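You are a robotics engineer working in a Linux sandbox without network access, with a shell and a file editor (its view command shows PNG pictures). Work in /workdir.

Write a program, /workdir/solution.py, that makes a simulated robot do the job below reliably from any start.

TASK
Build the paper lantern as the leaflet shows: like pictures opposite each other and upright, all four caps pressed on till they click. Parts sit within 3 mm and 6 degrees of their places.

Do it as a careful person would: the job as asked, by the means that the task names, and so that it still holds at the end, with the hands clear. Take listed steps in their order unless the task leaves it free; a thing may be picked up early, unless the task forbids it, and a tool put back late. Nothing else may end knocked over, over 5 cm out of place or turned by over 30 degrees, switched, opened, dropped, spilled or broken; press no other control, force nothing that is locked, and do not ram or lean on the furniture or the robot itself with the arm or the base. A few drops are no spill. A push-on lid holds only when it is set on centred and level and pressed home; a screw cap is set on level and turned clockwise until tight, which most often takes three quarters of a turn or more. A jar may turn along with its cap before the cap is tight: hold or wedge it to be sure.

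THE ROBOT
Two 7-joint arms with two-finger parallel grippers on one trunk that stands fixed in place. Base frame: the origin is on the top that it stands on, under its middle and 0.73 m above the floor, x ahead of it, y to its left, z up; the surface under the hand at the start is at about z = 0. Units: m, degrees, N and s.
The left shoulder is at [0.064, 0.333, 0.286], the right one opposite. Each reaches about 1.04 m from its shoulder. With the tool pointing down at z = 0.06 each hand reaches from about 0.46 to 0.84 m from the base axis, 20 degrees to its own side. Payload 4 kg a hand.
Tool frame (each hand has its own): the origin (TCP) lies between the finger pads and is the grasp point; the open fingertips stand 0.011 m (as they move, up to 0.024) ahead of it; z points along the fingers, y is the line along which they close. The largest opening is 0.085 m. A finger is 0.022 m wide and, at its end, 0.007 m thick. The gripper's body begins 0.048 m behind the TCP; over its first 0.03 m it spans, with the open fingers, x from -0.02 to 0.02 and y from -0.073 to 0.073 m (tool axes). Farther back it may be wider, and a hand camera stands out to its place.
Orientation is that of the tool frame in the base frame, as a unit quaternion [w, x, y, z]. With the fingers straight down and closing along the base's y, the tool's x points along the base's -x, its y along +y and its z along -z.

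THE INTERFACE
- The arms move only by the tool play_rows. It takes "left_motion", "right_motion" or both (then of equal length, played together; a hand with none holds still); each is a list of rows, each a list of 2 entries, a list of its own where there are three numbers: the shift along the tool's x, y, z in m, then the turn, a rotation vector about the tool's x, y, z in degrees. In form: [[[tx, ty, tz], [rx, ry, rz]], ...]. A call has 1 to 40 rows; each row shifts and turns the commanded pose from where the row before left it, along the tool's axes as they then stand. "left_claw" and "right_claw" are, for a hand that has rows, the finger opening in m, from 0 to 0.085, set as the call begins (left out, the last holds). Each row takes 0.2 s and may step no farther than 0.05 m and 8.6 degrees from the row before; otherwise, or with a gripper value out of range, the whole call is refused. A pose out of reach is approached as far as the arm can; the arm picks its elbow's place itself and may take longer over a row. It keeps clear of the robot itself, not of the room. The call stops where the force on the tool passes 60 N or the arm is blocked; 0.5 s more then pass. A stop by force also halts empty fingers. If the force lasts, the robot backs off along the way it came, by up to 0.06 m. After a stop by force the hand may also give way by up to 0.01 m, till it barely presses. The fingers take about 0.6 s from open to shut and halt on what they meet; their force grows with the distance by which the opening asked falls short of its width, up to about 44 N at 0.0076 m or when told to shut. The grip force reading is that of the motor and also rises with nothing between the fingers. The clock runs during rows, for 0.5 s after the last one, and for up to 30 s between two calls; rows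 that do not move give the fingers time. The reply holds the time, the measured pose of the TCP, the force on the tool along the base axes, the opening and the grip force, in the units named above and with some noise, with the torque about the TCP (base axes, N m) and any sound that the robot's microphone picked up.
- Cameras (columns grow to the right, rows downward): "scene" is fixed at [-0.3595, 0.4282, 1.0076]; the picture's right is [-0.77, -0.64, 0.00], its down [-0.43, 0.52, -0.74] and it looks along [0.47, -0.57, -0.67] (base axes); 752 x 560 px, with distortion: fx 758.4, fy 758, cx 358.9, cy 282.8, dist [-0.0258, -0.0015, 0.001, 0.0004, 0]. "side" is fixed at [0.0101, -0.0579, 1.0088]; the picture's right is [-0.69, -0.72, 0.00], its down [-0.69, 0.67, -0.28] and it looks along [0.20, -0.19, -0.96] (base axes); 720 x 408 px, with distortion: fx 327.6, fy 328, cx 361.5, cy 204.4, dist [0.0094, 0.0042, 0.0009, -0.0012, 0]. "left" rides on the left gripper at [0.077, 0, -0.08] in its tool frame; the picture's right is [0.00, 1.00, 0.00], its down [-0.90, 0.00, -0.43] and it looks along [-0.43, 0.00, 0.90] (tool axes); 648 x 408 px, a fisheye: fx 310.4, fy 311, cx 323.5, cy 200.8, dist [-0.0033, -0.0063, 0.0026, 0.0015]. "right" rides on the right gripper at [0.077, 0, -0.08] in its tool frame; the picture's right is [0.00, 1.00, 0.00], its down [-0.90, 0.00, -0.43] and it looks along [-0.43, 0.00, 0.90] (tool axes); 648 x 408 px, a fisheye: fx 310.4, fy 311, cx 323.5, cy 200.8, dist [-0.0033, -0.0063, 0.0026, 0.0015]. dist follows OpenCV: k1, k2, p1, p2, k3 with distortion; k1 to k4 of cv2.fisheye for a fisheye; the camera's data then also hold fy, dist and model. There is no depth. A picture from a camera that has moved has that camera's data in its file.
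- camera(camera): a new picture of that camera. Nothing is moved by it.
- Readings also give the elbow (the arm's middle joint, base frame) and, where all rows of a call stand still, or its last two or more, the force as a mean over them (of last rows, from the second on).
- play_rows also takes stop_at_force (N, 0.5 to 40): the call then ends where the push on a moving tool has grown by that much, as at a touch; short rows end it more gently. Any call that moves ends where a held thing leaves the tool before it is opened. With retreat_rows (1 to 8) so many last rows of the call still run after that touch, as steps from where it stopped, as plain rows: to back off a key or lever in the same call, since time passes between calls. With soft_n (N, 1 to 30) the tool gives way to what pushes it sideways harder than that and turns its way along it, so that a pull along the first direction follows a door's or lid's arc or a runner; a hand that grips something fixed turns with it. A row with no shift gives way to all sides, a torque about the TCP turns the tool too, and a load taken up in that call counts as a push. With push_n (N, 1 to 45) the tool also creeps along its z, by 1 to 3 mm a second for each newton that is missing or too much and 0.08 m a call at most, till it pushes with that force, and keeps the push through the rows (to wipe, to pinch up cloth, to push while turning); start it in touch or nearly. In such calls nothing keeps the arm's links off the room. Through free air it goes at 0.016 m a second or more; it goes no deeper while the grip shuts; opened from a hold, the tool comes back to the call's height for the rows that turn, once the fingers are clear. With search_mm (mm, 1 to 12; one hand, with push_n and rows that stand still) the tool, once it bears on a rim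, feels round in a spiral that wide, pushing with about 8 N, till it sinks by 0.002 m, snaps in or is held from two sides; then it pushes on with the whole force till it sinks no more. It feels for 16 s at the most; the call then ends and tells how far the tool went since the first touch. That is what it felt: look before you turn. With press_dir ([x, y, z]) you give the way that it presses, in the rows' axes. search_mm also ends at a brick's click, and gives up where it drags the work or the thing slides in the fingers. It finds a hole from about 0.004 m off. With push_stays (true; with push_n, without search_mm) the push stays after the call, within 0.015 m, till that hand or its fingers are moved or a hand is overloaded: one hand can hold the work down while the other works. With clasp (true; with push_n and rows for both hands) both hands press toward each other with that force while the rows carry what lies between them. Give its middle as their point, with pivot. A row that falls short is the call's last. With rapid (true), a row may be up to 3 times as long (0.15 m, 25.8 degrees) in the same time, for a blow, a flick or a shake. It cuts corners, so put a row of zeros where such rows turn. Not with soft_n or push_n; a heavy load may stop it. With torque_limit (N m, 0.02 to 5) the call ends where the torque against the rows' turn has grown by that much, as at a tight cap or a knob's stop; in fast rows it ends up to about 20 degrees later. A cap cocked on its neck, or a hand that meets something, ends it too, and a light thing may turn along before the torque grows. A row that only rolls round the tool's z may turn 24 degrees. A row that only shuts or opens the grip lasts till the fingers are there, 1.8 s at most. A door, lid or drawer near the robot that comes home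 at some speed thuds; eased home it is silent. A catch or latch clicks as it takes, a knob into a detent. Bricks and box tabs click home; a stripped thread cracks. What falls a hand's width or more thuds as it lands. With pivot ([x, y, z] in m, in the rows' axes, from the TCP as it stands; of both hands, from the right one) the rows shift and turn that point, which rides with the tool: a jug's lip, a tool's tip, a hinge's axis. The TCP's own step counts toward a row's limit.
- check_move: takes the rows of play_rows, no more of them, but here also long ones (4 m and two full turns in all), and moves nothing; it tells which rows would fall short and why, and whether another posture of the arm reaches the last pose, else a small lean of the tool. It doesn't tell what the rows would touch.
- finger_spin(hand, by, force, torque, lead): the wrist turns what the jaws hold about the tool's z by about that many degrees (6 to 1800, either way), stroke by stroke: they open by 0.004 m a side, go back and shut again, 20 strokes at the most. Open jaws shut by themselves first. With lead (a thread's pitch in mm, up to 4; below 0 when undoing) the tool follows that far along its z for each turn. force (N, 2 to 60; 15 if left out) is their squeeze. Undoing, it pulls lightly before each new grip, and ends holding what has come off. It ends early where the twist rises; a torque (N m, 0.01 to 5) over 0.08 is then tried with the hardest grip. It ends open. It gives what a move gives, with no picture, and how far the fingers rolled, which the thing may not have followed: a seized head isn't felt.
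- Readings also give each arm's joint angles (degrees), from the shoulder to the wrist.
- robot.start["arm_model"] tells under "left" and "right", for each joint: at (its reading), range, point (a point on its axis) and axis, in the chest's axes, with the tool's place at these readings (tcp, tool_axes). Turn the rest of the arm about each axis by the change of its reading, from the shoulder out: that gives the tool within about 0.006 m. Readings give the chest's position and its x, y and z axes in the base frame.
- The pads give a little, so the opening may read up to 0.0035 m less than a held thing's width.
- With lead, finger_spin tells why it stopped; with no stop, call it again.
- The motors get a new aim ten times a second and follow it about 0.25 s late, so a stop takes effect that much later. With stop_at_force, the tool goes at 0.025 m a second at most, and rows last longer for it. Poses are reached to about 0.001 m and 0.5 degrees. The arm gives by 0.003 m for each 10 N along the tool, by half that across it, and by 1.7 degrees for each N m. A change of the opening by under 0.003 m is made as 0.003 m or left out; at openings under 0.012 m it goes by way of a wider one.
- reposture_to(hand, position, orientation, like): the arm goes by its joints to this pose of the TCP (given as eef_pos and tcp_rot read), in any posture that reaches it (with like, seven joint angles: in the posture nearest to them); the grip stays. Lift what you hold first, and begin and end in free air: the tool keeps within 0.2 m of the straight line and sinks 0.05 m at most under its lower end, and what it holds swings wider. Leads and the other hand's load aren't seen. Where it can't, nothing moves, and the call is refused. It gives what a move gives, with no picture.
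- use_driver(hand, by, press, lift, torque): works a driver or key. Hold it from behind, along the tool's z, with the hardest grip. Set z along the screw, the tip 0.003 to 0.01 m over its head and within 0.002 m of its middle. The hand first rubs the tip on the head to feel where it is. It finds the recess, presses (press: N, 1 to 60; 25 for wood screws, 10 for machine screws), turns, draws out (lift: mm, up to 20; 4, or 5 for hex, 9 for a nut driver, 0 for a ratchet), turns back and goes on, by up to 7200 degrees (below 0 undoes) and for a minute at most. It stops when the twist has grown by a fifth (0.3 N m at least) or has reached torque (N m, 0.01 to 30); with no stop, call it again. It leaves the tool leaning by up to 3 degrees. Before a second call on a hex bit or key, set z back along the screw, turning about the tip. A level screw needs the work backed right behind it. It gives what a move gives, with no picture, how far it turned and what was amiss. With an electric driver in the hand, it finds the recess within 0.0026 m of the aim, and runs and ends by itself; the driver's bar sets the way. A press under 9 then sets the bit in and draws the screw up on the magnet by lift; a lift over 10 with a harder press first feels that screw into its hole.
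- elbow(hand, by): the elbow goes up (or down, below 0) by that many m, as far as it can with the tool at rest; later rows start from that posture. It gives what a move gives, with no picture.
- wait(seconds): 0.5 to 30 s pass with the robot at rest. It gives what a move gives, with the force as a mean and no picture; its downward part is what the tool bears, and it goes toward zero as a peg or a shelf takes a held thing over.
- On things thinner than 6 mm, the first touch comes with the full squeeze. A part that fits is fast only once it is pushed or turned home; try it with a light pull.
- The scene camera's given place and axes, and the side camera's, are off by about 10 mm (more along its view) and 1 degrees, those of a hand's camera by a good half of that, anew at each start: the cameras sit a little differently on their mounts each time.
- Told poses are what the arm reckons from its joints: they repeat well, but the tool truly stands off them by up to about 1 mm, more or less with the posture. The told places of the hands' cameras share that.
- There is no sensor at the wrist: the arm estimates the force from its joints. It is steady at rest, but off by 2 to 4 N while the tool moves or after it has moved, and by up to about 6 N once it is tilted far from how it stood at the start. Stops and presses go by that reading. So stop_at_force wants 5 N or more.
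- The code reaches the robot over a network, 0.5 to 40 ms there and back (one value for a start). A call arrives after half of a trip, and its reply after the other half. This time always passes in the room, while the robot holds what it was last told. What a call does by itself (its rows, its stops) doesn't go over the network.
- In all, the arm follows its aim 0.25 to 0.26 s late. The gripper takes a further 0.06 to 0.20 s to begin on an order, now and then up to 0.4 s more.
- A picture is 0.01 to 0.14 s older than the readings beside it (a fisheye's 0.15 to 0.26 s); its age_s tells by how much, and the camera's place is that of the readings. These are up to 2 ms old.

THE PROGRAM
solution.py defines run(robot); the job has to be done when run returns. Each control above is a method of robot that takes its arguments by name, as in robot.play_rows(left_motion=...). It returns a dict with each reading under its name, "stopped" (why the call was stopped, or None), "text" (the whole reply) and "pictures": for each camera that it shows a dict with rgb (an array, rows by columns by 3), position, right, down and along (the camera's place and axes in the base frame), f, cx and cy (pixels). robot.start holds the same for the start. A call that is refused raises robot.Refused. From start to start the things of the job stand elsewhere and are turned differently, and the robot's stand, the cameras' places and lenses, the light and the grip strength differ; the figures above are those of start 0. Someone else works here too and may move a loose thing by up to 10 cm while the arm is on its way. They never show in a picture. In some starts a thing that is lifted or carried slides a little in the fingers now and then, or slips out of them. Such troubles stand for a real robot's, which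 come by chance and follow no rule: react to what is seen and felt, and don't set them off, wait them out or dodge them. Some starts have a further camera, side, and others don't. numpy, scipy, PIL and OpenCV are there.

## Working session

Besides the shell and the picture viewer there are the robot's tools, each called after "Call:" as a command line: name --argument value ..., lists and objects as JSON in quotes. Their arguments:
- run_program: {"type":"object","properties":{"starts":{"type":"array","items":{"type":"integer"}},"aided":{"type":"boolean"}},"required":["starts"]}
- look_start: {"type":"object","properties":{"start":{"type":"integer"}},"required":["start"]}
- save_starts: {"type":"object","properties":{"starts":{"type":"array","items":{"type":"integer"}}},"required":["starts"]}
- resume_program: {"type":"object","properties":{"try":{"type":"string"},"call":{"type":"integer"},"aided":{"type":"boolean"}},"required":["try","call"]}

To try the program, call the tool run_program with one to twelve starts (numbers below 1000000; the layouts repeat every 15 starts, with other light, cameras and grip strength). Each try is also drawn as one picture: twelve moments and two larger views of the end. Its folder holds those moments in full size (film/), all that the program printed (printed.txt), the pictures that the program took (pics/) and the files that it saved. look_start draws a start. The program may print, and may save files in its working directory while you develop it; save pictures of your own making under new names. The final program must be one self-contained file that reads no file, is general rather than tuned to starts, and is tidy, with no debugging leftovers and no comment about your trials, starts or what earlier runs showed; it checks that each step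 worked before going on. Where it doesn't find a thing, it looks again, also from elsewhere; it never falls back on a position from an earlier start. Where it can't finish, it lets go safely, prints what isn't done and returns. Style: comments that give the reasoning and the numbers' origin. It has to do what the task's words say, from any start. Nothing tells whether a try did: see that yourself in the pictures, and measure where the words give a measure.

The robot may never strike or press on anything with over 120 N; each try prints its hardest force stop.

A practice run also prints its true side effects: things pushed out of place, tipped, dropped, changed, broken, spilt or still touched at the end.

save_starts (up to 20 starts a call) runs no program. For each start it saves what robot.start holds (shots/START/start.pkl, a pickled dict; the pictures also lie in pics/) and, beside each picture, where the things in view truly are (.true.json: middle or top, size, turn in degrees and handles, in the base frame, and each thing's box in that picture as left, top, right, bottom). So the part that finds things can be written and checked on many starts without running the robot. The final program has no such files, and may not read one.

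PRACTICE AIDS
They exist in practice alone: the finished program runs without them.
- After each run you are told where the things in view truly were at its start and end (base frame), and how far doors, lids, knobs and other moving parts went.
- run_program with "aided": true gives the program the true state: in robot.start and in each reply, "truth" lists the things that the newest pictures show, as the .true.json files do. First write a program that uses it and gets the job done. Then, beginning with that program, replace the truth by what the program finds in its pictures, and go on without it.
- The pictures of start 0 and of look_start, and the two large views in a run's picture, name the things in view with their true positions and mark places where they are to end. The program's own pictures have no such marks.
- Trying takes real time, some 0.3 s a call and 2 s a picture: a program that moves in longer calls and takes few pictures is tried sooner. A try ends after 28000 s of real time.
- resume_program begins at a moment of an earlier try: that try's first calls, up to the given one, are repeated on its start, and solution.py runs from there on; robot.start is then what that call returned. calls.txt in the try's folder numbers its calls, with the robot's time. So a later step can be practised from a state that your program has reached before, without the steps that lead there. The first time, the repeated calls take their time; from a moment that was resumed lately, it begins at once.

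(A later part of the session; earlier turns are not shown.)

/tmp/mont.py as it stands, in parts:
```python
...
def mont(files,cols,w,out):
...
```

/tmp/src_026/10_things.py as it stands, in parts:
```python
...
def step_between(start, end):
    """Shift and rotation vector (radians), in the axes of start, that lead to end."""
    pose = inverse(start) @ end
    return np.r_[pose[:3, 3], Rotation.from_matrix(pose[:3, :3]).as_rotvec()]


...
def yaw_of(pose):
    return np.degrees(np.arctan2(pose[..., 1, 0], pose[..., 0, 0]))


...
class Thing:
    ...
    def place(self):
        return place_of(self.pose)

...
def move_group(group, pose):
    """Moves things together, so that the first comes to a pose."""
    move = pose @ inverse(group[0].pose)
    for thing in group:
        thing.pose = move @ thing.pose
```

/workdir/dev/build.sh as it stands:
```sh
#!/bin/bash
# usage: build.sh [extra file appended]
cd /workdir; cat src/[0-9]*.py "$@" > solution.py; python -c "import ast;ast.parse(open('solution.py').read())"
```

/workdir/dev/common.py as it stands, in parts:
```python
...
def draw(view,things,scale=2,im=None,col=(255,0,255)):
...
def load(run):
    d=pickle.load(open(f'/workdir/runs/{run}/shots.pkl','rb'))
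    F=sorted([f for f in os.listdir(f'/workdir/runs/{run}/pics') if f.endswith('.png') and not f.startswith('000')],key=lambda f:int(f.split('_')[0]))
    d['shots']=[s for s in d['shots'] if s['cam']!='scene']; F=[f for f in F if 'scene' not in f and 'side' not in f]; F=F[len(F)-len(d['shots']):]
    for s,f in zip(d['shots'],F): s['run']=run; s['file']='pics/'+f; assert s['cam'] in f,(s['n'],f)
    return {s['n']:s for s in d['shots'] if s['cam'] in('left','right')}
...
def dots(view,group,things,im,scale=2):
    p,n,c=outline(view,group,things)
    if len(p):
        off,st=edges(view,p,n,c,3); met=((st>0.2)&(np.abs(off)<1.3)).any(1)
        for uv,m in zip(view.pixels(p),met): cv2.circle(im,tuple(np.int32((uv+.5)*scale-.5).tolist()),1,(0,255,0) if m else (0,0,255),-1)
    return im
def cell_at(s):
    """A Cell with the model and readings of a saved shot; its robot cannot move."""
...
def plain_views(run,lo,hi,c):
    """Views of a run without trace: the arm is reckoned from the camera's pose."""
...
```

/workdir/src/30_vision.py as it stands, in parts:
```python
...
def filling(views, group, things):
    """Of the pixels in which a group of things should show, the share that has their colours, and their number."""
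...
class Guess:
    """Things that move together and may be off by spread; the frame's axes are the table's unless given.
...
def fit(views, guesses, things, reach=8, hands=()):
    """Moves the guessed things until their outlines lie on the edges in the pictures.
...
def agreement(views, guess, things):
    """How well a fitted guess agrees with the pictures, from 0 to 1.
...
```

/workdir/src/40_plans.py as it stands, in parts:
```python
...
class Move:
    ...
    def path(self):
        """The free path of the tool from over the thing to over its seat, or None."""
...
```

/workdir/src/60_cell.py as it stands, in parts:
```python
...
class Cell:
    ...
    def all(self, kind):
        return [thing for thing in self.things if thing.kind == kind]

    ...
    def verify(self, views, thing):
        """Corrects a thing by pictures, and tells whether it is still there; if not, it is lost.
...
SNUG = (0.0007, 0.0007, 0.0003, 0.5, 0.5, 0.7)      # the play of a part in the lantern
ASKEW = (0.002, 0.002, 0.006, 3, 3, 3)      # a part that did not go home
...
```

```bash
cd /workdir && cat src/70_job.py; cat dev/trace.py
```

```text
# --------------------------------------------------------------------------------------- building

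# The leaflet's steps: the kind of part, its picture, and which of the base's seats for that kind it takes.
STEPS = [('candle', None, [0]), ('post', None, [0, 1, 2, 3]), ('panel', 'toadstool', [0, 2]), ('panel', 'fir', [1, 3]),
         ('crown', None, [0]), ('cap', None, [0, 1, 2, 3])]
# How a part may be off between the pads, which leave it free in their own plane only.
IN_HAND = (0.0007, 0.0003, 0.001, 0.3, 1.2, 0)
TURNED = (0.001, 0.0003, 0.0005, 0.3, 4, 0)         # its height is known by touch
SLID = (0.004, 0.0003, 0.006, 0.3, 6, 0)
# Where a part is tried in turn, along the tool's x and y. The second try is set on the rim on purpose: that
# tells how far the part has slid. The camera judges x less well, as it looks at the part from that side.
RETRIES = [(0, 0), (0, 0.007), (0, 0), (0.0015, 0), (-0.0015, 0), (0, 0.0012), (0, -0.0012), (0.003, 0), (-0.003, 0)]
PATIENCE = 30       # mishaps after which the job is given up


class Builder:
    def __init__(self, cell):
        self.cell, self.base = cell, cell.base
        self.clicked = []           # caps that were heard to click
        self.silent = []            # caps, once for each press that gave no click
        self.move = None            # the move under way
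        self.aim = None             # the tool pose that it is making for
        self.refused_by = []        # hosts that the part in hand would not go into
        self.misses = 0             # how often in a row a part seemed to be out of its place

    def build(self):
        for _ in range(PATIENCE):
            try:
                self.recover()
                while self.undone():
                    self.advance()
                return self.check_lantern()
            except Trouble as trouble:
                print('Going on after this:', trouble)
                self.note(trouble)
        raise Stuck('too many things went wrong')

    def undone(self):
        """The steps that are not done, each as a name, its loose parts and its free seats."""
        taken, steps = [thing.seat for thing in self.cell.things], []
        for kind, picture, numbers in STEPS:
            seats = [self.base.seats[kind][number] for number in numbers]
            parts = [part for part in self.cell.all(kind) if part.picture == picture]
            placed = [part for part in parts if part.seat in seats]
            if kind == 'cap' and (unpressed := [cap for cap in placed if not cap.built_in]):
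                steps.append(('press the caps', unpressed, []))
            if len(placed) < len(seats):
                steps.append((' '.join(filter(None, ('put in', str(len(seats) - len(placed)), picture, kind))),
                              [part for part in parts if part not in placed],
                              [seat for seat in seats if seat not in taken]))
        return steps

    def advance(self):
        _, parts, seats = self.undone()[0]
        if not parts:
            raise Stuck('a part is missing')
        if not seats:
            return self.press(parts[0])
        for part in self.cell.family(self.base)[1:]:
            part.built_in |= part.kind != 'cap' and part.seat in self.base.seats[part.kind]
        move = self.move = self.choose(parts, seats)
        if move.hand.held is None:
            self.fetch(move)
        self.deliver(move)
        self.move = None
        self.check_part(move)

    # ------------------------------------------------------------------------------ choosing

    def choose(self, parts, seats):
        """The next move. A part that has strayed or sits askew comes first, as it may be in the way of the rest."""
        cell = self.cell
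        held = [[hand.held] for hand in cell.hands if hand.held is not None]
        first = [part for part in parts if part.host is self.base or part.strayed]
        for some in held or [[part] for part in first] + [[part for part in parts if part not in first]]:
            if some and (move := self.plan(some, seats, some[0] in parts)):
                return move
        part = (held or [first or parts])[0][0]
        if self.refused_by or any(hand.barred for hand in cell.hands):
            for failures in (self.refused_by, *(hand.barred for hand in cell.hands)):
                failures.clear()
            raise Trouble(f'every way with the {part.kind} has failed once')
        if part.host is self.base:
            part.seat = min(seats, key=lambda seat: length(place_of(seat.pose) - part.place))
            raise Trouble(f'the {part.kind} cannot be gripped again and stays as it is')
        raise Stuck(f'neither arm can bring the {part.kind} to its place')

    def plan(self, parts, seats, wanted):
        """A move straight into the lantern if there is one, else to where the part can be gripped anew."""
        move = best_move(self.cell.hands, parts, seats) if wanted and self.base not in self.refused_by else None
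        for further in (1, 2) if wanted else (0,):
            move = move or next(filter(None, (self.way_down(part, seats, further) for part in parts)), None)
        return move

    def way_down(self, part, seats=(), further=0, upright=False):
        """The best move that sets a part down outside the lantern, or None.

        If further is given, so many more moves at most have to bring it on to one of the seats. A
        post that lies awkwardly needs two: it is laid where it can be stood up in its rack.
        """
        spare = [seat for seat in self.cell.spare_seats(part) if seat.host not in self.refused_by
                 and (seat.pose[2, 2] > 0.9 or not upright)]
        moves = filter(None, (next(moves, None) for moves in offers_for(self.cell.hands, part, spare)))
        moves = sorted(moves, key=lambda move: move.cost + 90 * (move.goal[2, 2] < 0.9)
                       + 150 * length(place_of(move.goal) - part.place))
        return next((move for move in moves
                     if (not further or self.leads_on(move, seats, further)) and move.path() is not None), None)

    def leads_on(self, move, seats, further):
        """Whether a part could go on to one of the seats from where a move leaves it."""
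        cell, things, there = self.cell, self.cell.things, Thing(move.thing.kind, move.landing, move.seat)
        cell.things, there.strayed = [there if thing is move.thing else thing for thing in things], move.thing.strayed
        onward = self.way_down(there, seats, further - 1, True) if further > 1 else best_move(cell.hands, [there], seats)
        cell.things = things
        return onward is not None

    # ----------------------------------------------------------------------------- one part

    def fetch(self, move):
        cell, hand, thing, handling = self.cell, move.hand, move.thing, HANDLING[move.thing.kind]
        self.aim = thing.pose @ move.grip
        hand.go(self.aim @ shift(z=-handling.standoff), opening_for(thing))
        views, group = [hand.steady_look()], cell.family(thing.host or thing)
        score = best_fit(views, group, cell.things, [(group[0].pose, STEADY, 5), (group[0].pose, FLAT, 12)])
        if thing.host:
            ways = [(thing.pose, PLAY.get(thing.kind, SNUG), 5)]
            score = min(score, best_fit(views, [thing], cell.things, ways, thing.pose) + 0.15)
        # A poor picture must not outweigh a second look for ever.
        if score < 0.5 / (1 + 0.5 * self.misses) and filling(views, group, cell.things)[1] > SPECK:
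            self.misses += 1
            if thing.strayed and thing.host is None:        # it may lie in another attitude than was thought
                cell.lose(thing)
            raise Trouble(f'the {thing.kind} is not where it was')
        self.misses, self.aim = 0, thing.pose @ move.grip
        pick, rise = self.aim, lift_height(thing)
        if not hand.can_follow([pick, shift(z=rise) @ pick]):
            raise OutOfReach(f'the {hand.side} arm cannot take the {thing.kind} that way')
        path = move.path()
        if path is None or not hand.can_follow([pick, *thinned(np.vstack(path)), move.goal @ move.grip]):
            self.aim = move.goal @ move.grip
            raise OutOfReach(f'the {hand.side} arm cannot bring the {thing.kind} to its place that way')
        hand.settle(pick @ shift(z=-handling.standoff + 0.015))
        if hand.feel(pick, 8):
            raise Trouble(f'the fingers met something on their way to the {thing.kind}')
        hand.settle(pick)
        hand.grasp(thing, move.grip)
        hand.straight(shift(z=rise) @ hand.tool, 0.015)
        self.look_at_held(hand)

    def look_at_held(self, hand, host=None, touched=False):
        """Corrects how the held part sits in the fingers and, in the same picture, where its host stands.

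        The camera sees the plane of the pads edge-on, so a slide and a turn look much alike. They
        are told apart only once the part has touched down, and given a free rein only then, or
        when the picture does not fit at all.
        """
        cell, thing, views = self.cell, hand.held, [hand.steady_look()]
        pads = hand.tool @ shift(z=0.011)
        frame = pads @ turn('y', np.degrees(np.arctan2(pads[2, 0], pads[2, 2])))
        turns = pads @ turn('y', (-5, 5, -12, 12, -25, 25, -45, 45)) @ inverse(pads)
        if touched:
            ways = [(slide @ thing.pose, TURNED, 12) for slide in (np.eye(4), *turns[:4])]
        else:
            ways = [(thing.pose, IN_HAND, 6)]
            ways += [(slide @ thing.pose, SLID, 12) for slide in (*turns[2:], shift(z=-0.005), shift(z=-0.014))]
        best_fit(views, [thing], cell.things, ways[:1] if thing.kind == 'cap' else ways, frame,
                 *((0.05, 0.9) if touched else (0.25, 0.5)))
        hand.grip = inverse(thing.pose) @ hand.tool
        if host is not None:
            ways = [(host.pose, (0.001, 0.001, 0, 0, 0, 0.5), 6), (host.pose, FLAT, 12)]
            group = cell.family(host)
            if filling(views, group, cell.things)[1] > SPECK and best_fit(
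                    views, group, cell.things, ways, bonus=0.25) < 0.35 / (1 + self.misses):
                self.misses += 1
                raise Trouble(f'the {host.kind} is not where it was')

    def deliver(self, move):
        hand, thing, handling = move.hand, move.thing, HANDLING[move.thing.kind]
        self.aim, clicks = move.goal @ hand.grip, self.cell.clicks
        self.check_hold(move)
        hand.go(shift(z=move.seat.entry + handling.hover) @ self.aim)
        self.check_hold(move)
        self.put_in(move)
        hand.held, thing.pose, thing.seat = None, move.landing, move.seat
        self.refused_by, self.misses = [], 0
        hand.set_fingers(handling.width + 0.014)
        hand.straight(hand.tool @ shift(z=-handling.standoff), 0.02)
        if thing.kind == 'cap' and thing.host is self.base and self.cell.clicks > clicks:
            self.clicked.append(thing)

    def check_hold(self, move):
        """Fingers that have closed further hold a cap by its dome, where it tilts: it has to be gripped anew."""
        if move.thing.kind == 'cap' and move.seat.host and move.hand.reading('opening') < move.hand.gripped - 0.0008:
            self.refused_by.append(move.seat.host)
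            raise Trouble('the cap has slid in the fingers')

    def put_in(self, move):
        """Lowers the held part into its seat until it touches. One that stops early is lifted and tried again.

        A cap is let go just above the bead of its pin, and pressed afterwards. A panel that catches by
        one corner turns in the fingers from about 6 N on and would prise the posts apart, so it creeps in.
        """
        hand, thing, seat, handling = move.hand, move.thing, move.seat, HANDLING[move.thing.kind]
        end = 0.003 if thing.kind == 'cap' and seat.host is self.base else (move.landing - move.goal)[2, 3] - 0.004
        for attempt, offset in enumerate(RETRIES):
            if attempt != 1:
                self.look_at_held(hand, seat.host, attempt > 1)
            home = shift(*hand.tool[:2, :2] @ offset) @ move.goal @ hand.grip
            hand.settle(shift(z=seat.entry + handling.hover) @ home)
            stopped = handling.sag > 0.01 and hand.feel(shift(z=seat.entry + 0.011) @ home, 8)
            if not stopped:
                hand.settle(shift(z=seat.entry + 0.011) @ home)
                stopped = thing.kind == 'panel' and hand.creep(shift(z=seat.entry - 0.007) @ home, 3 + 0.5 * attempt)
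            if not stopped:
                hand.feel(shift(z=end) @ home, handling.push)
            height = thing.place[2] - move.goal[2, 3]
            if seat.host is None or height < min(0.7 * seat.entry, handling.hover):
                return
            if height > seat.entry:         # the rim came early: the part hangs lower than was thought
                thing.pose, end = shift(z=seat.entry - height) @ thing.pose, end - (height - seat.entry) * (end < 0)
                hand.grip, height = inverse(thing.pose) @ hand.tool, seat.entry
            hand.straight(shift(z=seat.entry + handling.hover - height) @ hand.tool, 0.015)
        self.refused_by.append(seat.host)
        raise Trouble(f'the {thing.kind} does not go into the {seat.host.kind}')

    def press(self, cap):
        """Presses a cap home with the shut fingertips: in a grip it would ride up between the pads.

        A cap clicks at 14 to 21 N and sinks by 1.3 mm as it does. The arm gives about 0.6 mm for each newton.
        """
        cell, top = self.cell, cap.place + (0, 0, CAP_HEIGHT)
        hands = sorted(cell.hands, key=lambda hand: length(place_of(hand.tool) - top))
        hand = next((hand for hand in hands if hand.aim_at(top, fingertips(0) + 0.025, 0)), None)
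        if hand is None:
            raise Stuck('neither arm can press a cap')
        tool = hand.tool
        edge = np.clip(-0.05 * tool[2, :2], -0.007, 0.007)      # a leaning hand presses with its lower edge
        tool[:3, 3] = top - tool[:3, :3] @ (*edge, fingertips(0))
        hand.play([STILL] * 3, 0)
        hand.settle(shift(z=0.016) @ tool)
        clicks, sunk = cell.clicks, 0
        hand.feel(shift(z=0.005) @ tool, 8)
        hand.play([STILL] * 3)
        at_rest = hand.reading('contact_force')[2]
        while sunk < 0.04 and hand.tool[2, 3] > tool[2, 3] - 0.006:
            aim = tool.copy()
            aim[2, 3], sunk = hand.tool[2, 3] - 0.003, sunk + 0.003
            hand.play(rows_through([hand.tool, aim]) + [STILL] * 2)
            if cell.clicks > clicks and cap not in self.clicked:
                self.clicked.append(cap)
            if hand.reading('contact_force')[2] - at_rest > (24 if cap in self.clicked else 38):
                break
        bare = hand.tool[2, 3] < tool[2, 3] - 0.006
        hand.straight(shift(z=sunk + 0.03) @ hand.tool, 0.015)
        self.silent += [cap] * (cap not in self.clicked)
        cap.built_in = cap in self.clicked or self.silent.count(cap) > 2
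        if not cap.built_in:
            cell.doubted = cap.place
            if bare:
                cell.lose(cap)
            raise Trouble('the fingers met no cap' if bare else 'a cap did not click')

    # ------------------------------------------------------------------------------- checks

    def check_part(self, move):
        """Looks at a part that was let go, from above and from its outer side."""
        cell, thing, views = self.cell, move.thing, [move.hand.steady_look()]
        cell.doubted = thing.place
        if thing.kind == 'cap' and thing.host is None:      # let go from over the table, it may roll or tip
            cell.lose(thing)
            return cell.review(thing.place)
        if thing.host is self.base:
            x, y, _ = thing.middle - self.base.place
            outward = np.degrees(np.arctan2(y, x)) if np.hypot(x, y) > 0.02 else 180
            views += filter(None, [move.hand.view_of(thing.middle, 0.15, 45, outward)])
        checked = [thing.host] * (thing.host is not None) + [thing] * (thing not in self.clicked)
        if not all(cell.verify(views, each) for each in checked):
            raise Trouble(f'the {thing.kind} is not where it was put')
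        if move.seat.host is self.base and thing.seat is not move.seat:
            raise Trouble(f'the {thing.kind} does not sit right')
        cell.doubted = None

    def check_lantern(self):
        """Looks at the finished lantern from two corners, and gives what is amiss."""
        cell = self.cell
        views = cell.look_round(self.base.place + (0, 0, 0.1), 0.17, yaw_of(self.base.pose) + np.array([45, 225]), 55)
        amiss = ['a cap was not heard to click' for cap in cell.all('cap') if cap not in self.clicked]
        for part in cell.family(self.base):
            filled, pixels = filling(views, [part], cell.things)
            if pixels > SPECK and filled < 0.4 and part.kind != 'candle':     # the candle stands in the shade
                amiss.append(f'a {part.kind} does not show in its place')
            if part.host is self.base and not stands_in(part, part.seat):
                amiss.append(f'a {part.kind} sits askew')
            if part.kind == 'panel' and picture_on(views, part, cell.things) not in (None, part.picture):
                amiss.append(f'the picture opposite a {part.picture} is not the same')
        return amiss

    # ------------------------------------------------------------------------------ mishaps

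    def note(self, trouble):
        """Learns from a move that failed: a pose is not tried again, or its place is looked at."""
        if self.move is not None and isinstance(trouble, OutOfReach):
            self.move.hand.barred.append(self.aim)
        elif self.move is not None:
            self.cell.doubted = self.move.thing.middle

    def recover(self):
        """Takes the hand out of the work the way that it came in, and brings the model up to date."""
        cell, move, self.move = self.cell, self.move, None
        if move is not None:
            hand, handling = move.hand, HANDLING[move.thing.kind]
            if hand.held is None:
                hand.set_fingers(max(hand.reading('opening'), handling.width + 0.014))
            ways_out = [hand.tool @ shift(z=-0.06)] * (hand.held is None) + [shift(z=0.03) @ hand.tool]
            free = hand.room().allows(np.array(ways_out), hand.tool_balls(), 0)
            if free.any():
                hand.straight(ways_out[free.argmax()], 0.015)
        if cell.doubted is not None or cell.lost:
            cell.review(cell.lost[0][0].place if cell.doubted is None else cell.doubted)

    def put_away(self):
        """Sets down what is still in a hand: in a spare place, or else wherever it touches first."""
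        for hand in self.cell.hands:
            try:
                self.refused_by = []
                if hand.held is not None and (move := self.way_down(hand.held)):
                    self.deliver(move)
            except Trouble as trouble:
                print('While setting a part down:', trouble)
            if hand.held is not None:
                hand.held = None
                hand.feel(shift(z=-hand.tool[2, 3]) @ hand.tool, 8)
                hand.set_fingers(hand.reading('opening') + 0.014)
                hand.straight(hand.tool @ shift(z=-0.06))


def run(robot):
    cell, builder = Cell(robot), None
    try:
        cell.survey()
        cell.inspect('post')
        cell.inspect('panel')
        builder = Builder(cell)
        amiss = builder.build()
        print('Not done: ' + ', '.join(amiss) if amiss else 'The lantern is built.')
    except (Trouble, Stuck) as reason:
        print('Cannot finish:', reason)
        print('Not done:', ', '.join(step[0] for step in builder.undone()) if builder else 'all steps')
    try:
        if builder:
            builder.put_away()
        for hand in cell.hands:
            hand.park()
    except Trouble as trouble:
        print('The hands could not be taken clear:', trouble)


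# ===== development tracing =====
import pickle as _pk, time as _tm, sys as _sys
np.set_printoptions(precision=3, suppress=True, linewidth=220)
_LOG = {'shots': [], 'truth': None, 't0': _tm.time(), 'log': open('log.txt', 'w')}
def _wrap(cls, name, after):
    f = getattr(cls, name)
    def g(*a, **k):
        r = f(*a, **k); after(r, *a, **k); return r
    setattr(cls, name, g)
class _Spy:
    def __init__(s, r): s.r = r; s.start = r.start; s.Refused = r.Refused; s.n = 0; s.last = r.start
    def __getattr__(s, name):
        def f(**k):
            s.n += 1
            try: r = getattr(s.r, name)(**k)
            except s.r.Refused as e: print('  REFUSED', name, e); raise
            if r.get('truth'): _LOG['truth'] = r['truth']
            if name == 'camera':
                d = dict(r['pictures'][k['camera']]); cell = _LOG.get('cell')
                d.update(cam=k['camera'], truth=r.get('truth'), n=s.n, state={a: b for a, b in s.last.items() if a not in ('pictures', 'truth', 'text')},
                         tag='/'.join(_sys._getframe(i).f_code.co_name for i in (3, 4)),
                         things=[(t.kind, t.pose.copy(), t.picture, cell.things.index(t.host) if t.host in cell.things else None) for t in cell.things], mounts=[h.mount.copy() for h in cell.hands],
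                         held=[None if h.held is None else cell.things.index(h.held) for h in cell.hands])
                d.pop('rgb'); d['file'] = 'pics/%03d_%s.png' % (s.n, k['camera']); _LOG['shots'].append(d)
            elif name == 'check_move':
                if 'every row is in reach' not in r['text']: print('  [%d] CHECK' % s.n, r['text'][:420].replace('\n', ' | '), 'joints', s.last[list(k)[0].split('_')[0] + '_joint angles'])
            else:
                s.last = r
                h = k.get('hand') or list(k)[0].split('_')[0]
                if h in ('left', 'right'):
                    rows = k.get(h + '_motion') or []; tot = np.sum([x[0] for x in rows], 0) * 1e3 if rows else ''
                    T = next(x for x in _LOG['cell'].hands if x.side == h); _LOG['cell'].readings = r
                    print(s.n, '%.1f' % r['time_s'], h[0], '<'.join(_sys._getframe(i).f_code.co_name for i in range(3, 8) if _sys._getframe(i).f_code.co_name[0] != '<' and _sys._getframe(i).f_code.co_name != 'play'), len(rows), np.round(tot, 1) if rows else '', k.get(h + '_claw', ''), '->', r[h + '_eef_pos'], 'lean %.1f yaw %.1f' % (lean_of(T.tool), yaw_of(T.tool)),
                          'F', r[h + '_contact_force'], 'op', r[h + '_opening'], r[h + '_grasp_force'], 'q', np.round(r[h + '_joint angles']).astype(int).tolist(), r['stopped'] or '', file=_LOG['log'])
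                ex = [l[:110] for l in r['text'].split('\n') if not l.startswith(('left_', 'right_', 'chest', 'time_s', 'stopped', 'head pan')) and 'joints allow a turn' not in l]
                if r['stopped'] or ex:
                    h = k.get('hand') or list(k)[0].split('_')[0]
                    print('  [%d] t=%.1f %s' % (s.n, r['time_s'], name), (r['stopped'] or '')[:60], ex, r[h + '_eef_pos'], 'F', r[h + '_contact_force'], r[h + '_opening'], r[h + '_grasp_force'])
            return r
        return f
_wrap(Cell, '__init__', lambda r, s, robot: _LOG.update(cell=s))
_NAMES = {'base': 'base', 'candle': 'candle', 'post': 'grooved', 'panel': ' panel', 'crown': 'crown', 'cap': 'cap', 'leaflet': 'leaflet', 'panel rack': 'panel rack'}
def _vs(t):
    L = [x for x in _LOG['truth'] or [] if _NAMES.get(t.kind, '?') in x['name']]
    if not L: return ''
    x = min(L, key=lambda x: length(np.array(x['centre']) - t.middle))
    per = {'base': 90, 'crown': 90, 'post': 360, 'leaflet': 360, 'cap': 1, 'candle': 1}.get(t.kind, 180)
    return 'err %s %.1f t%s %s' % (((t.middle - x['centre']) * 1e3).round(1), wrap(yaw_of(t.pose) - x['yaw'], per), x['tilt'], x['name'].split()[0] if t.kind == 'panel' else '')
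_best_fit = best_fit
def best_fit(views, group, things, ways, *a, **k):
    old = group[0].middle, group[0].pose
    r = _best_fit(views, group, things, ways, *a, **k)
    who = _sys._getframe(1).f_code.co_name
    if who in ('verify', 'try_at'):
        f = _sys._getframe(2)
        while f.f_code.co_name[0] == '<': f = f.f_back
        who = f.f_code.co_name
    print('    [%d] %s %s(%d) %.2f by %s %.1f %s' % (_LOG['spy'].n, who, group[0].kind, len(group), r, ((group[0].middle - old[0]) * 1e3).round(1), apart(old[1], group[0].pose)[1], _vs(group[0])))
    return r
_choose = Builder.choose
def _chosen(*a, **k):
    t = _tm.process_time(); m = _choose(*a, **k)
    if m: print('MOVE [%d] t=%.0f %s %s %s to %s cost %.0f lean %.0f/%.0f cpu %.1f' % (_LOG['spy'].n, _LOG['spy'].last['time_s'], m.hand.side, m.thing.kind, m.thing.place, m.seat.host.kind if m.seat.host else place_of(m.goal), m.cost, lean_of(m.thing.pose @ m.grip), lean_of(m.goal @ m.grip), _tm.process_time() - t))
    return m
Builder.choose = _chosen
def _after_cal(r, s, views):
    for h in s.hands: m = step_between(np.eye(4), h.mount); print('  mount', h.side, m[:3] * 1e3, np.degrees(m[3:]))
_wrap(Cell, 'calibrate', _after_cal)
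_run = run
def run(robot):
    _LOG['spy'] = _Spy(robot)
    try: _run(_LOG['spy'])
    finally:
        _LOG['log'].close(); _pk.dump(dict(shots=_LOG['shots'], truth=_LOG['truth']), open('shots.pkl', 'wb'))
        for x in _LOG['spy'].r.camera(camera='scene').get('truth') or []:
            print('END', x['name'], x['centre'], x['yaw'], x['tilt'])
        print('real time %.0f s, cpu %.0f s' % (_tm.time() - _LOG['t0'], _tm.process_time())); print(' ' * 3000)
```

```bash
cd /workdir && head -12 runs/028_start1006/printed.txt; echo ...; cat runs/028_start1001/printed.txt; ls runs/028_start1006/; ls runs/028_start1006/pics | grep png | tr '\n' ' '; echo; grep -n "" runs/028_start1006/calls.txt | sed -n 1,3p; cat /tmp/l.py; cat dev/mont.py
```

```text
Going on after this: the panel is not where it was
Going on after this: the panel does not sit right
Going on after this: the fingers met something on their way to the panel
Going on after this: the fingers met something on their way to the panel
Going on after this: the fingers met something on their way to the panel
Going on after this: the fingers met something on their way to the panel
Going on after this: the fingers met something on their way to the panel
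Going on after this: the fingers met something on their way to the panel
Going on after this: the fingers met something on their way to the panel
Going on after this: the fingers met something on their way to the panel
Going on after this: the fingers met something on their way to the panel
Going on after this: the fingers met something on their way to the panel
...
Going on after this: the panel is not where it was
Going on after this: the crown slipped out of the right hand
Cannot finish: a crown is nowhere to be seen
Not done: put in 1 crown, put in 4 cap
calls.txt
film
film.png
pics
printed.txt
solution.py
000_left.png 000_right.png 000_scene.png 000_side.png 016_left.png 022_left.png 026_left.png 031_left.png 038_right.png 044_right.png 048_right.png 053_right.png 058_right.png 063_right.png 067_right.png 072_right.png 077_right.png 085_right.png 095_left.png 1002_right.png 1015_right.png 1019_right.png 1026_right.png 1030_right.png 103_left.png 1041_right.png 1045_right.png 1049_right.png 1053_right.png 1066_right.png 1070_right.png 1074_right.png 1081_right.png 108_left.png 1095_right.png 1099_right.png 1103_right.png 1107_right.png 1120_right.png 1124_right.png 112_left.png 1131_right.png 1136_right.png 1149_right.png 1153_right.png 1157_right.png 1161_right.png 1174_right.png 1178_right.png 117_left.png 1182_right.png 1190_right.png 1203_right.png 1207_right.png 1211_right.png 1215_right.png 1228_right.png 1232_right.png 1239_right.png 1243_right.png 1254_right.png 1258_right.png 125_left.png 1262_right.png 1266_right.png 1279_right.png 1283_right.png 1287_right.png 1294_right.png 1307_right.png 1311_right.png 1316_right.png 1320_right.png 1333_right.png 1337_right.png 1341_right.png 1345_right.png 1357_right.png 135_right.png 1361_right.png 1368_right.png 1372_right.png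 1386_right.png 1390_right.png 1394_right.png 1398_right.png 140_right.png 144_right.png 152_right.png 162_left.png 178_left.png 182_left.png 197_left.png 204_left.png 215_right.png 230_right.png 235_right.png 249_right.png 254_right.png 258_right.png 274_right.png 278_right.png 293_right.png 300_right.png 305_right.png 320_right.png 325_right.png 339_right.png 343_right.png 352_right.png 367_right.png 372_right.png 386_right.png 390_right.png 399_left.png 414_left.png 418_left.png 444_left.png 451_left.png 460_right.png 473_right.png 477_right.png 505_right.png 509_right.png 518_left.png 530_left.png 534_left.png 559_left.png 563_left.png 573_right.png 582_right.png 586_right.png 590_right.png 599_left.png 614_left.png 618_left.png 644_left.png 648_left.png 656_right.png 664_right.png 668_right.png 672_right.png 676_right.png 680_right.png 684_right.png 689_right.png 702_right.png 706_right.png 710_right.png 714_right.png 728_right.png 732_right.png 736_right.png 740_right.png 753_right.png 758_right.png 762_right.png 769_right.png 782_right.png 786_right.png 791_right.png 795_right.png 808_right.png 812_right.png 819_right.png 823_right.png 837_right.png 841_right.png 845_right.png 849_right.png 862_right.png 867_right.png 871_right.png 878_right.png 891_right.png 895_right.png 899_right.png 904_right.png 917_right.png 921_right.png 925_right.png 929_right.png 942_right.png 947_right.png 951_right.png 955_right.png 968_right.png 972_right.png 979_right.png 983_right.png 990_right.png 994_right.png 998_right.png 
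1:1 0.1 s check_move
2:2 1.6 s play_rows
3:3 1.6 s check_move
import sys; sys.path.insert(0,'/workdir/dev')
from common import *
r=sys.argv[1]; lo=int(sys.argv[2]); hi=int(sys.argv[3]) if len(sys.argv)>3 else 10**9
S=load(r); print(r,' '.join('%d:%s'%(n,S[n]['tag'].replace('<genexpr>','g').replace('steady_look/','').replace('view_of/','v')[:9]) for n in S if lo<=n<=hi))
import cv2,numpy as np,sys
def mont(files,cols,w,out):
    ims=[]
    for f in files:
        im=cv2.imread(f) if isinstance(f,str) else f
        h=int(round(w*im.shape[0]/im.shape[1])); ims.append(cv2.resize(im,(w,h),interpolation=cv2.INTER_AREA))
    H=max(i.shape[0] for i in ims)
    ims=[np.vstack([i,np.zeros((H-i.shape[0],w,3),np.uint8)]) for i in ims]
    while len(ims)%cols: ims.append(np.zeros_like(ims[0]))
    cv2.imwrite(out,np.vstack([np.hstack(ims[i:i+cols]) for i in range(0,len(ims),cols)]))
```

```bash
cd /workdir && python - <<'E'
import sys; sys.path.insert(0,'dev')
from mont import mont
P='runs/028_start1006/pics/'
mont([P+x+'.png' for x in '563_left 573_right 582_right 599_left 614_left 618_left 644_left 648_left 656_right 664_right 668_right 672_right'.split()],3,640,'/tmp/m.png')
E
sed -n 560,700p runs/028_start1006/calls.txt | cut -c1-150 | grep -v check_move | tr '\n' ';' | cut -c1-5000
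```

```text
560 742.5 s play_rows;561 743.2 s play_rows;562 743.9 s play_rows;563 745.6 s play_rows;564 747.2 s play_rows;565 747.9 s play_rows;566 747.9 s camera;568 752.0 s play_rows;569 752.7 s play_rows;570 752.7 s camera;571 753.7 s play_rows;572 754.5 s play_rows;573 755.1 s play_rows;574 755.9 s play_rows;575 757.7 s play_rows;576 758.4 s play_rows;577 759.1 s play_rows;578 759.8 s play_rows;579 760.9 s play_rows;580 762.0 s play_rows;581 763.1 s play_rows;582 764.2 s play_rows;583 765.3 s play_rows;584 766.4 s play_rows;585 767.5 s play_rows;586 768.7 s play_rows;587 769.8 s play_rows;588 770.9 s play_rows;589 772.0 s play_rows;590 773.1 s play_rows;591 778.8 s play_rows;592 780.3 s play_rows;593 781.6 s play_rows;594 782.3 s play_rows;595 782.4 s camera;597 785.4 s play_rows;598 786.1 s play_rows;599 786.1 s camera;601 789.8 s play_rows;602 792.0 s reposture_to;603 795.2 s reposture_to;605 802.4 s play_rows;606 803.1 s play_rows;607 803.1 s camera;609 805.3 s play_rows;610 809.0 s reposture_to;612 810.8 s play_rows;613 811.5 s play_rows;614 811.5 s camera;616 815.7 s play_rows;617 816.4 s play_rows;618 816.4 s camera;620 821.5 s play_rows;621 822.2 s play_rows;622 822.2 s camera;624 825.6 s play_rows;625 826.3 s play_rows;626 826.3 s camera;628 829.9 s play_rows;629 830.6 s play_rows;630 830.6 s camera;632 834.6 s play_rows;633 835.4 s play_rows;634 835.4 s camera;636 849.0 s play_rows;637 849.7 s play_rows;638 849.7 s camera;641 851.3 s play_rows;642 852.0 s play_rows;643 852.7 s play_rows;644 853.5 s play_rows;645 856.0 s play_rows;646 857.1 s play_rows;647 858.6 s play_rows;649 866.1 s play_rows;650 866.8 s play_rows;651 866.8 s camera;653 871.1 s play_rows;654 871.8 s play_rows;655 871.8 s camera;657 876.1 s play_rows;658 876.8 s play_rows;659 876.8 s camera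;661 888.8 s play_rows;662 889.5 s play_rows;663 889.5 s camera;666 891.3 s play_rows;667 892.0 s play_rows;668 892.7 s play_rows;669 893.4 s play_rows;670 896.0 s play_rows;671 897.1 s play_rows;672 898.6 s play_rows;674 901.7 s play_rows;675 902.4 s play_rows;676 902.4 s camera;678 906.8 s play_rows;679 907.5 s play_rows;680 907.5 s camera;682 911.8 s play_rows;683 912.5 s play_rows;684 912.5 s camera;686 923.3 s play_rows;687 924.0 s play_rows;688 924.0 s camera;691 925.7 s play_rows;692 926.4 s play_rows;693 927.1 s play_rows;694 927.8 s play_rows;695 930.2 s play_rows;696 931.4 s play_rows;697 932.9 s play_rows;699 940.4 s play_rows;700 941.1 s play_rows;
```

View /tmp/m.png

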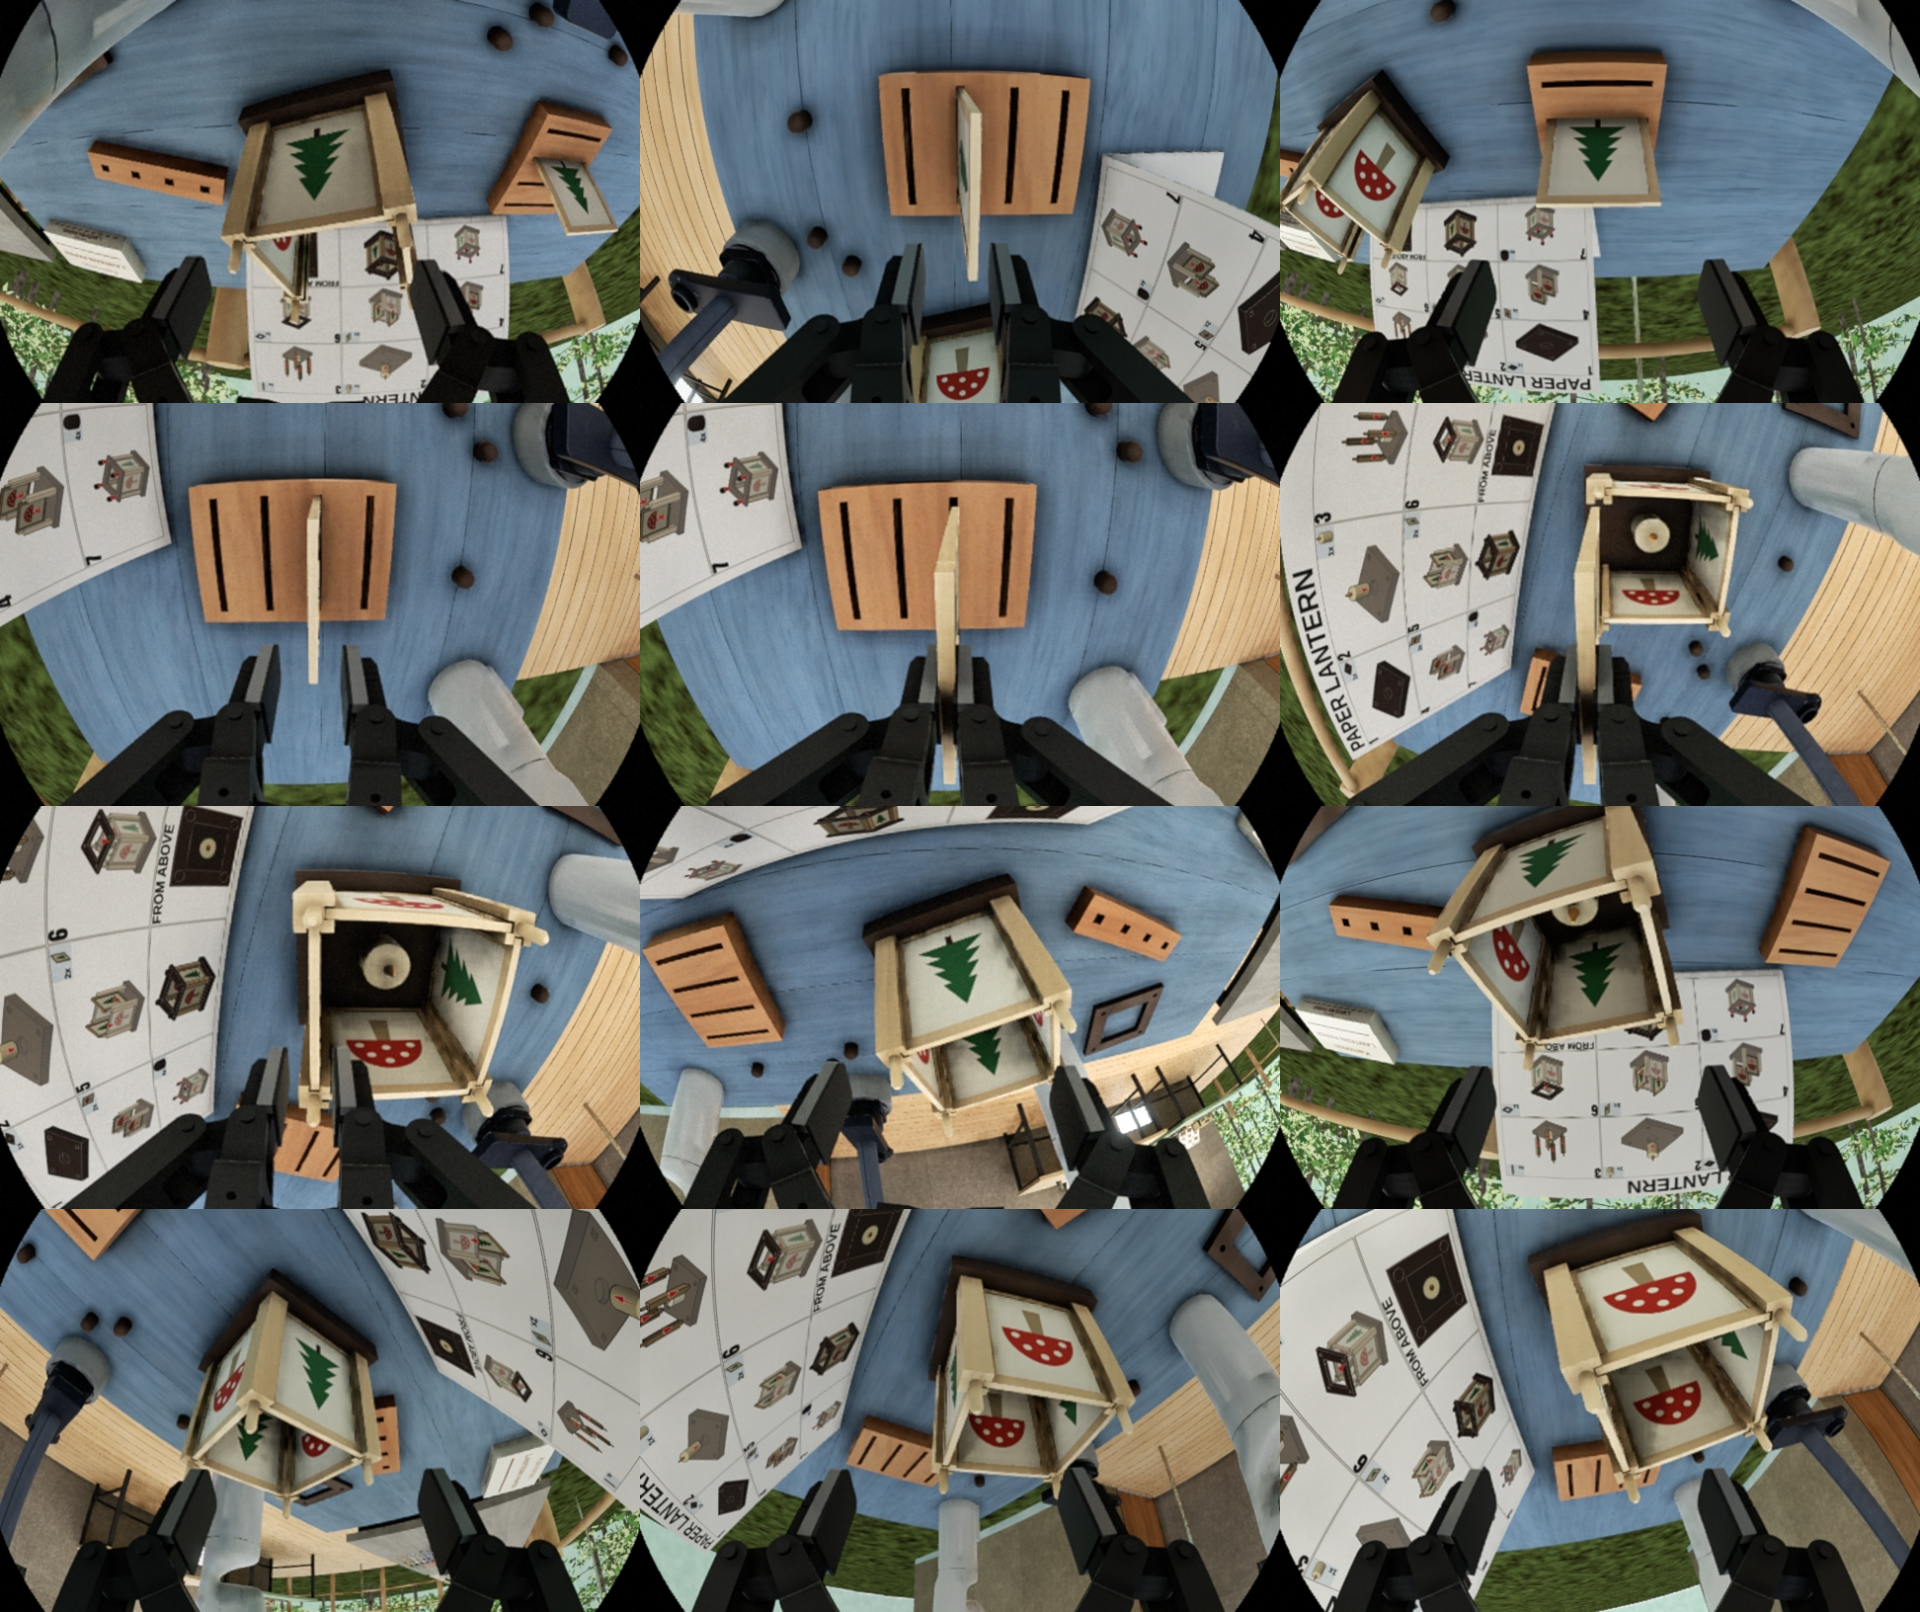

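```bash
cd /workdir && dev/build.sh && python /tmp/l.py 029_start1006 380 700; grep -n "MOVE\|check_part" runs/029_start1006/printed.txt | sed -n 14,45p
```

```text
029_start1006 395:check_par 402:view_of 410:fetch 425:look_at_h 429:look_at_h 455:check_par 459:view_of 467:fetch 482:look_at_h 486:look_at_h 512:check_par 516:view_of 525:fetch 540:look_at_h 544:look_at_h 570:check_par 577:view_of 581:fetch 596:look_at_h 600:look_at_h 613:check_par 617:view_of 621:fetch 636:look_at_h 640:look_at_h 653:check_par 657:view_of 681:fetch 696:look_at_h 700:look_at_h
73:    [344] check_part base(6) 0.86 by [0.4 0.5 0. ] 0.1 err [ 0.3 -0.8  0.1] -0.1 t0 
74:    [344] check_part post(1) 0.93 by [0.1 0.1 0. ] 0.1 err [-0.1 -0.7 -0.5] -0.1 t0 
75:MOVE [344] t=480 left panel [0.342 0.138 0.006] to base cost 3 lean 1/0 cpu 0.3
81:    [402] check_part base(7) 0.82 by [-0.   0.5  0. ] 0.1 err [-0.3 -0.4  0.1] -0.2 t0 
82:    [402] check_part panel(1) 0.88 by [-0.1  0.3  0.2] 0.2 err [-1.6 -0.3  0.2] -0.0 t0 toadstool
83:MOVE [402] t=554 right panel [0.207 0.138 0.006] to base cost 3 lean 0/0 cpu 0.5
90:    [459] check_part base(8) 0.88 by [-0.   0.4  0. ] 0.1 err [ 0.2 -0.7  0.1] 0.0 t0 
91:    [459] check_part panel(1) 0.93 by [-0.  -0.1  0. ] 0.2 err [-0.8 -1.6  0. ] -0.0 t0 toadstool
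92:MOVE [459] t=624 left panel [0.3   0.138 0.006] to base cost 4 lean 1/0 cpu 0.9
98:    [516] check_part base(9) 0.82 by [0.3 0.  0. ] 0.0 err [ 0.1 -0.1  0.1] -0.3 t0 
99:    [516] check_part panel(1) 0.91 by [0.4 0.1 0.1] 0.1 err [ 0.3 -0.6  0.1] -0.3 t0 fir
100:MOVE [516] t=695 right panel [0.258 0.139 0.006] to base cost 3 lean 0/0 cpu 0.2
107:    [577] check_part base(10) 0.76 by [-0.5 -0.2  0. ] 0.1 err [-0.3 -0.9  0.1] -0.3 t0 
108:    [577] check_part panel(1) 0.94 by [-0.6 -0.2  0.1] 0.1 err [-0.6 -0.4  0.1] -0.3 t0 fir
109:MOVE [577] t=772 right crown [ 0.094 -0.492  0.   ] to base cost 65 lean 15/15 cpu 13.4
114:    [617] check_part base(11) 0.78 by [0.  0.4 0. ] 0.0 err [-0.  -0.6  0.1] -0.0 t0 
115:    [617] check_part crown(1) 0.83 by [-0.   0.1 -0.2] 0.2 err [-0.  -0.5 -0.1] 0.0 t0 
116:MOVE [617] t=831 right cap [0.09  0.031 0.   ] to base cost 31 lean 15/15 cpu 1.5
121:    [657] check_part base(12) 0.74 by [-0.6  0.1  0. ] 0.1 err [ 0.  -0.6  0.1] -0.1 t0 
122:    [657] check_part cap(1) 0.69 by [-0.  -0.4  1.4] 0.2 err [-0.1 -0.7 -0.6] -0.1 t0 
124:MOVE [673] t=888 left cap [ 0.126 -0.009  0.   ] to base cost 11 lean 0/0 cpu 2.3
129:    [714] check_part base(13) 0.71 by [-0.1 -0.1  0. ] 0.1 err [-0.5 -0.1  0.1] -0.2 t0 
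130:    [714] check_part cap(1) 0.91 by [ 0.6 -0.2  1.3] 0.3 err [ 0.1  0.2 -0.7] -0.2 t0 
132:MOVE [732] t=962 right cap [0.099 0.166 0.   ] to base cost 1 lean 0/0 cpu 1.4
137:    [779] check_part base(14) 0.80 by [-0.3  0.1  0. ] 0.2 err [-0.  -1.1  0.1] -0.1 t0 
138:    [779] check_part cap(1) 0.40 by [ 0.  0. -0.] 0.0 err [-0.7 -1.  -2. ] -0.1 t0 
140:MOVE [796] t=1036 left cap [ 0.048 -0.19   0.   ] to base cost 1 lean 0/0 cpu 0.8
145:    [840] check_part base(15) 0.75 by [ 0.1 -0.1  0. ] 0.0 err [0.1 0.  0.1] -0.2 t0 
146:    [840] check_part cap(1) 0.90 by [-0.2 -0.   0. ] 0.0 err [-0.6  0.  -2. ] -0.2 t0 
```

```bash
cd /workdir && cat > /tmp/a.py <<'E'
import sys; sys.path.insert(0,'/workdir/dev')
from common import *
S=load('029_start1006'); c=cell_at(S[581])
V=plain_views('028_start1006',644,648,c)
P=c.all('panel')
for p in P: print(p.picture,p.place,yaw_of(p.pose))
t=max(P,key=lambda p:p.place[0])
print('verify base',c.verify(V,c.base))
before=t.pose
for way in [(before,SNUG,4),(before,ASKEW,10)]:
    move_group([t],before); g=fit(V,[Guess([t],way[1],before)],c.things,way[2]); print(g.points,g.share,filling(V,[t],c.things),agreement(V,g,c.things),step_between(before,t.pose)*[1e3,1e3,1e3,57,57,57])
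t.pose=before
ims=[dots(v,[t],c.things,draw(v,[t],col=(255,255,0))) for v in V]
mont(ims,2,1000,'/tmp/m.png')
E
OPENBLAS_NUM_THREADS=1 python /tmp/a.py
```

```text
toadstool [ 0.293 -0.218  0.026] 17.701572233103192
fir [ 0.22  -0.18   0.026] 107.70157223310329
fir [ 0.331 -0.145  0.026] 107.7015722331033
toadstool [ 0.258 -0.108  0.026] 17.70157223310318
verify base True
76 0.7105263157894737 (np.float32(0.9790823), np.float32(16239.9375)) 0.7020736394858942 [0.    0.022 0.044 0.202 0.004 0.03 ]
75 0.9333333333333333 (np.float32(0.9757803), np.float32(16874.04)) 0.901090951319094 [-0.001 -0.223  3.079 -0.033 -0.334  0.153]
```

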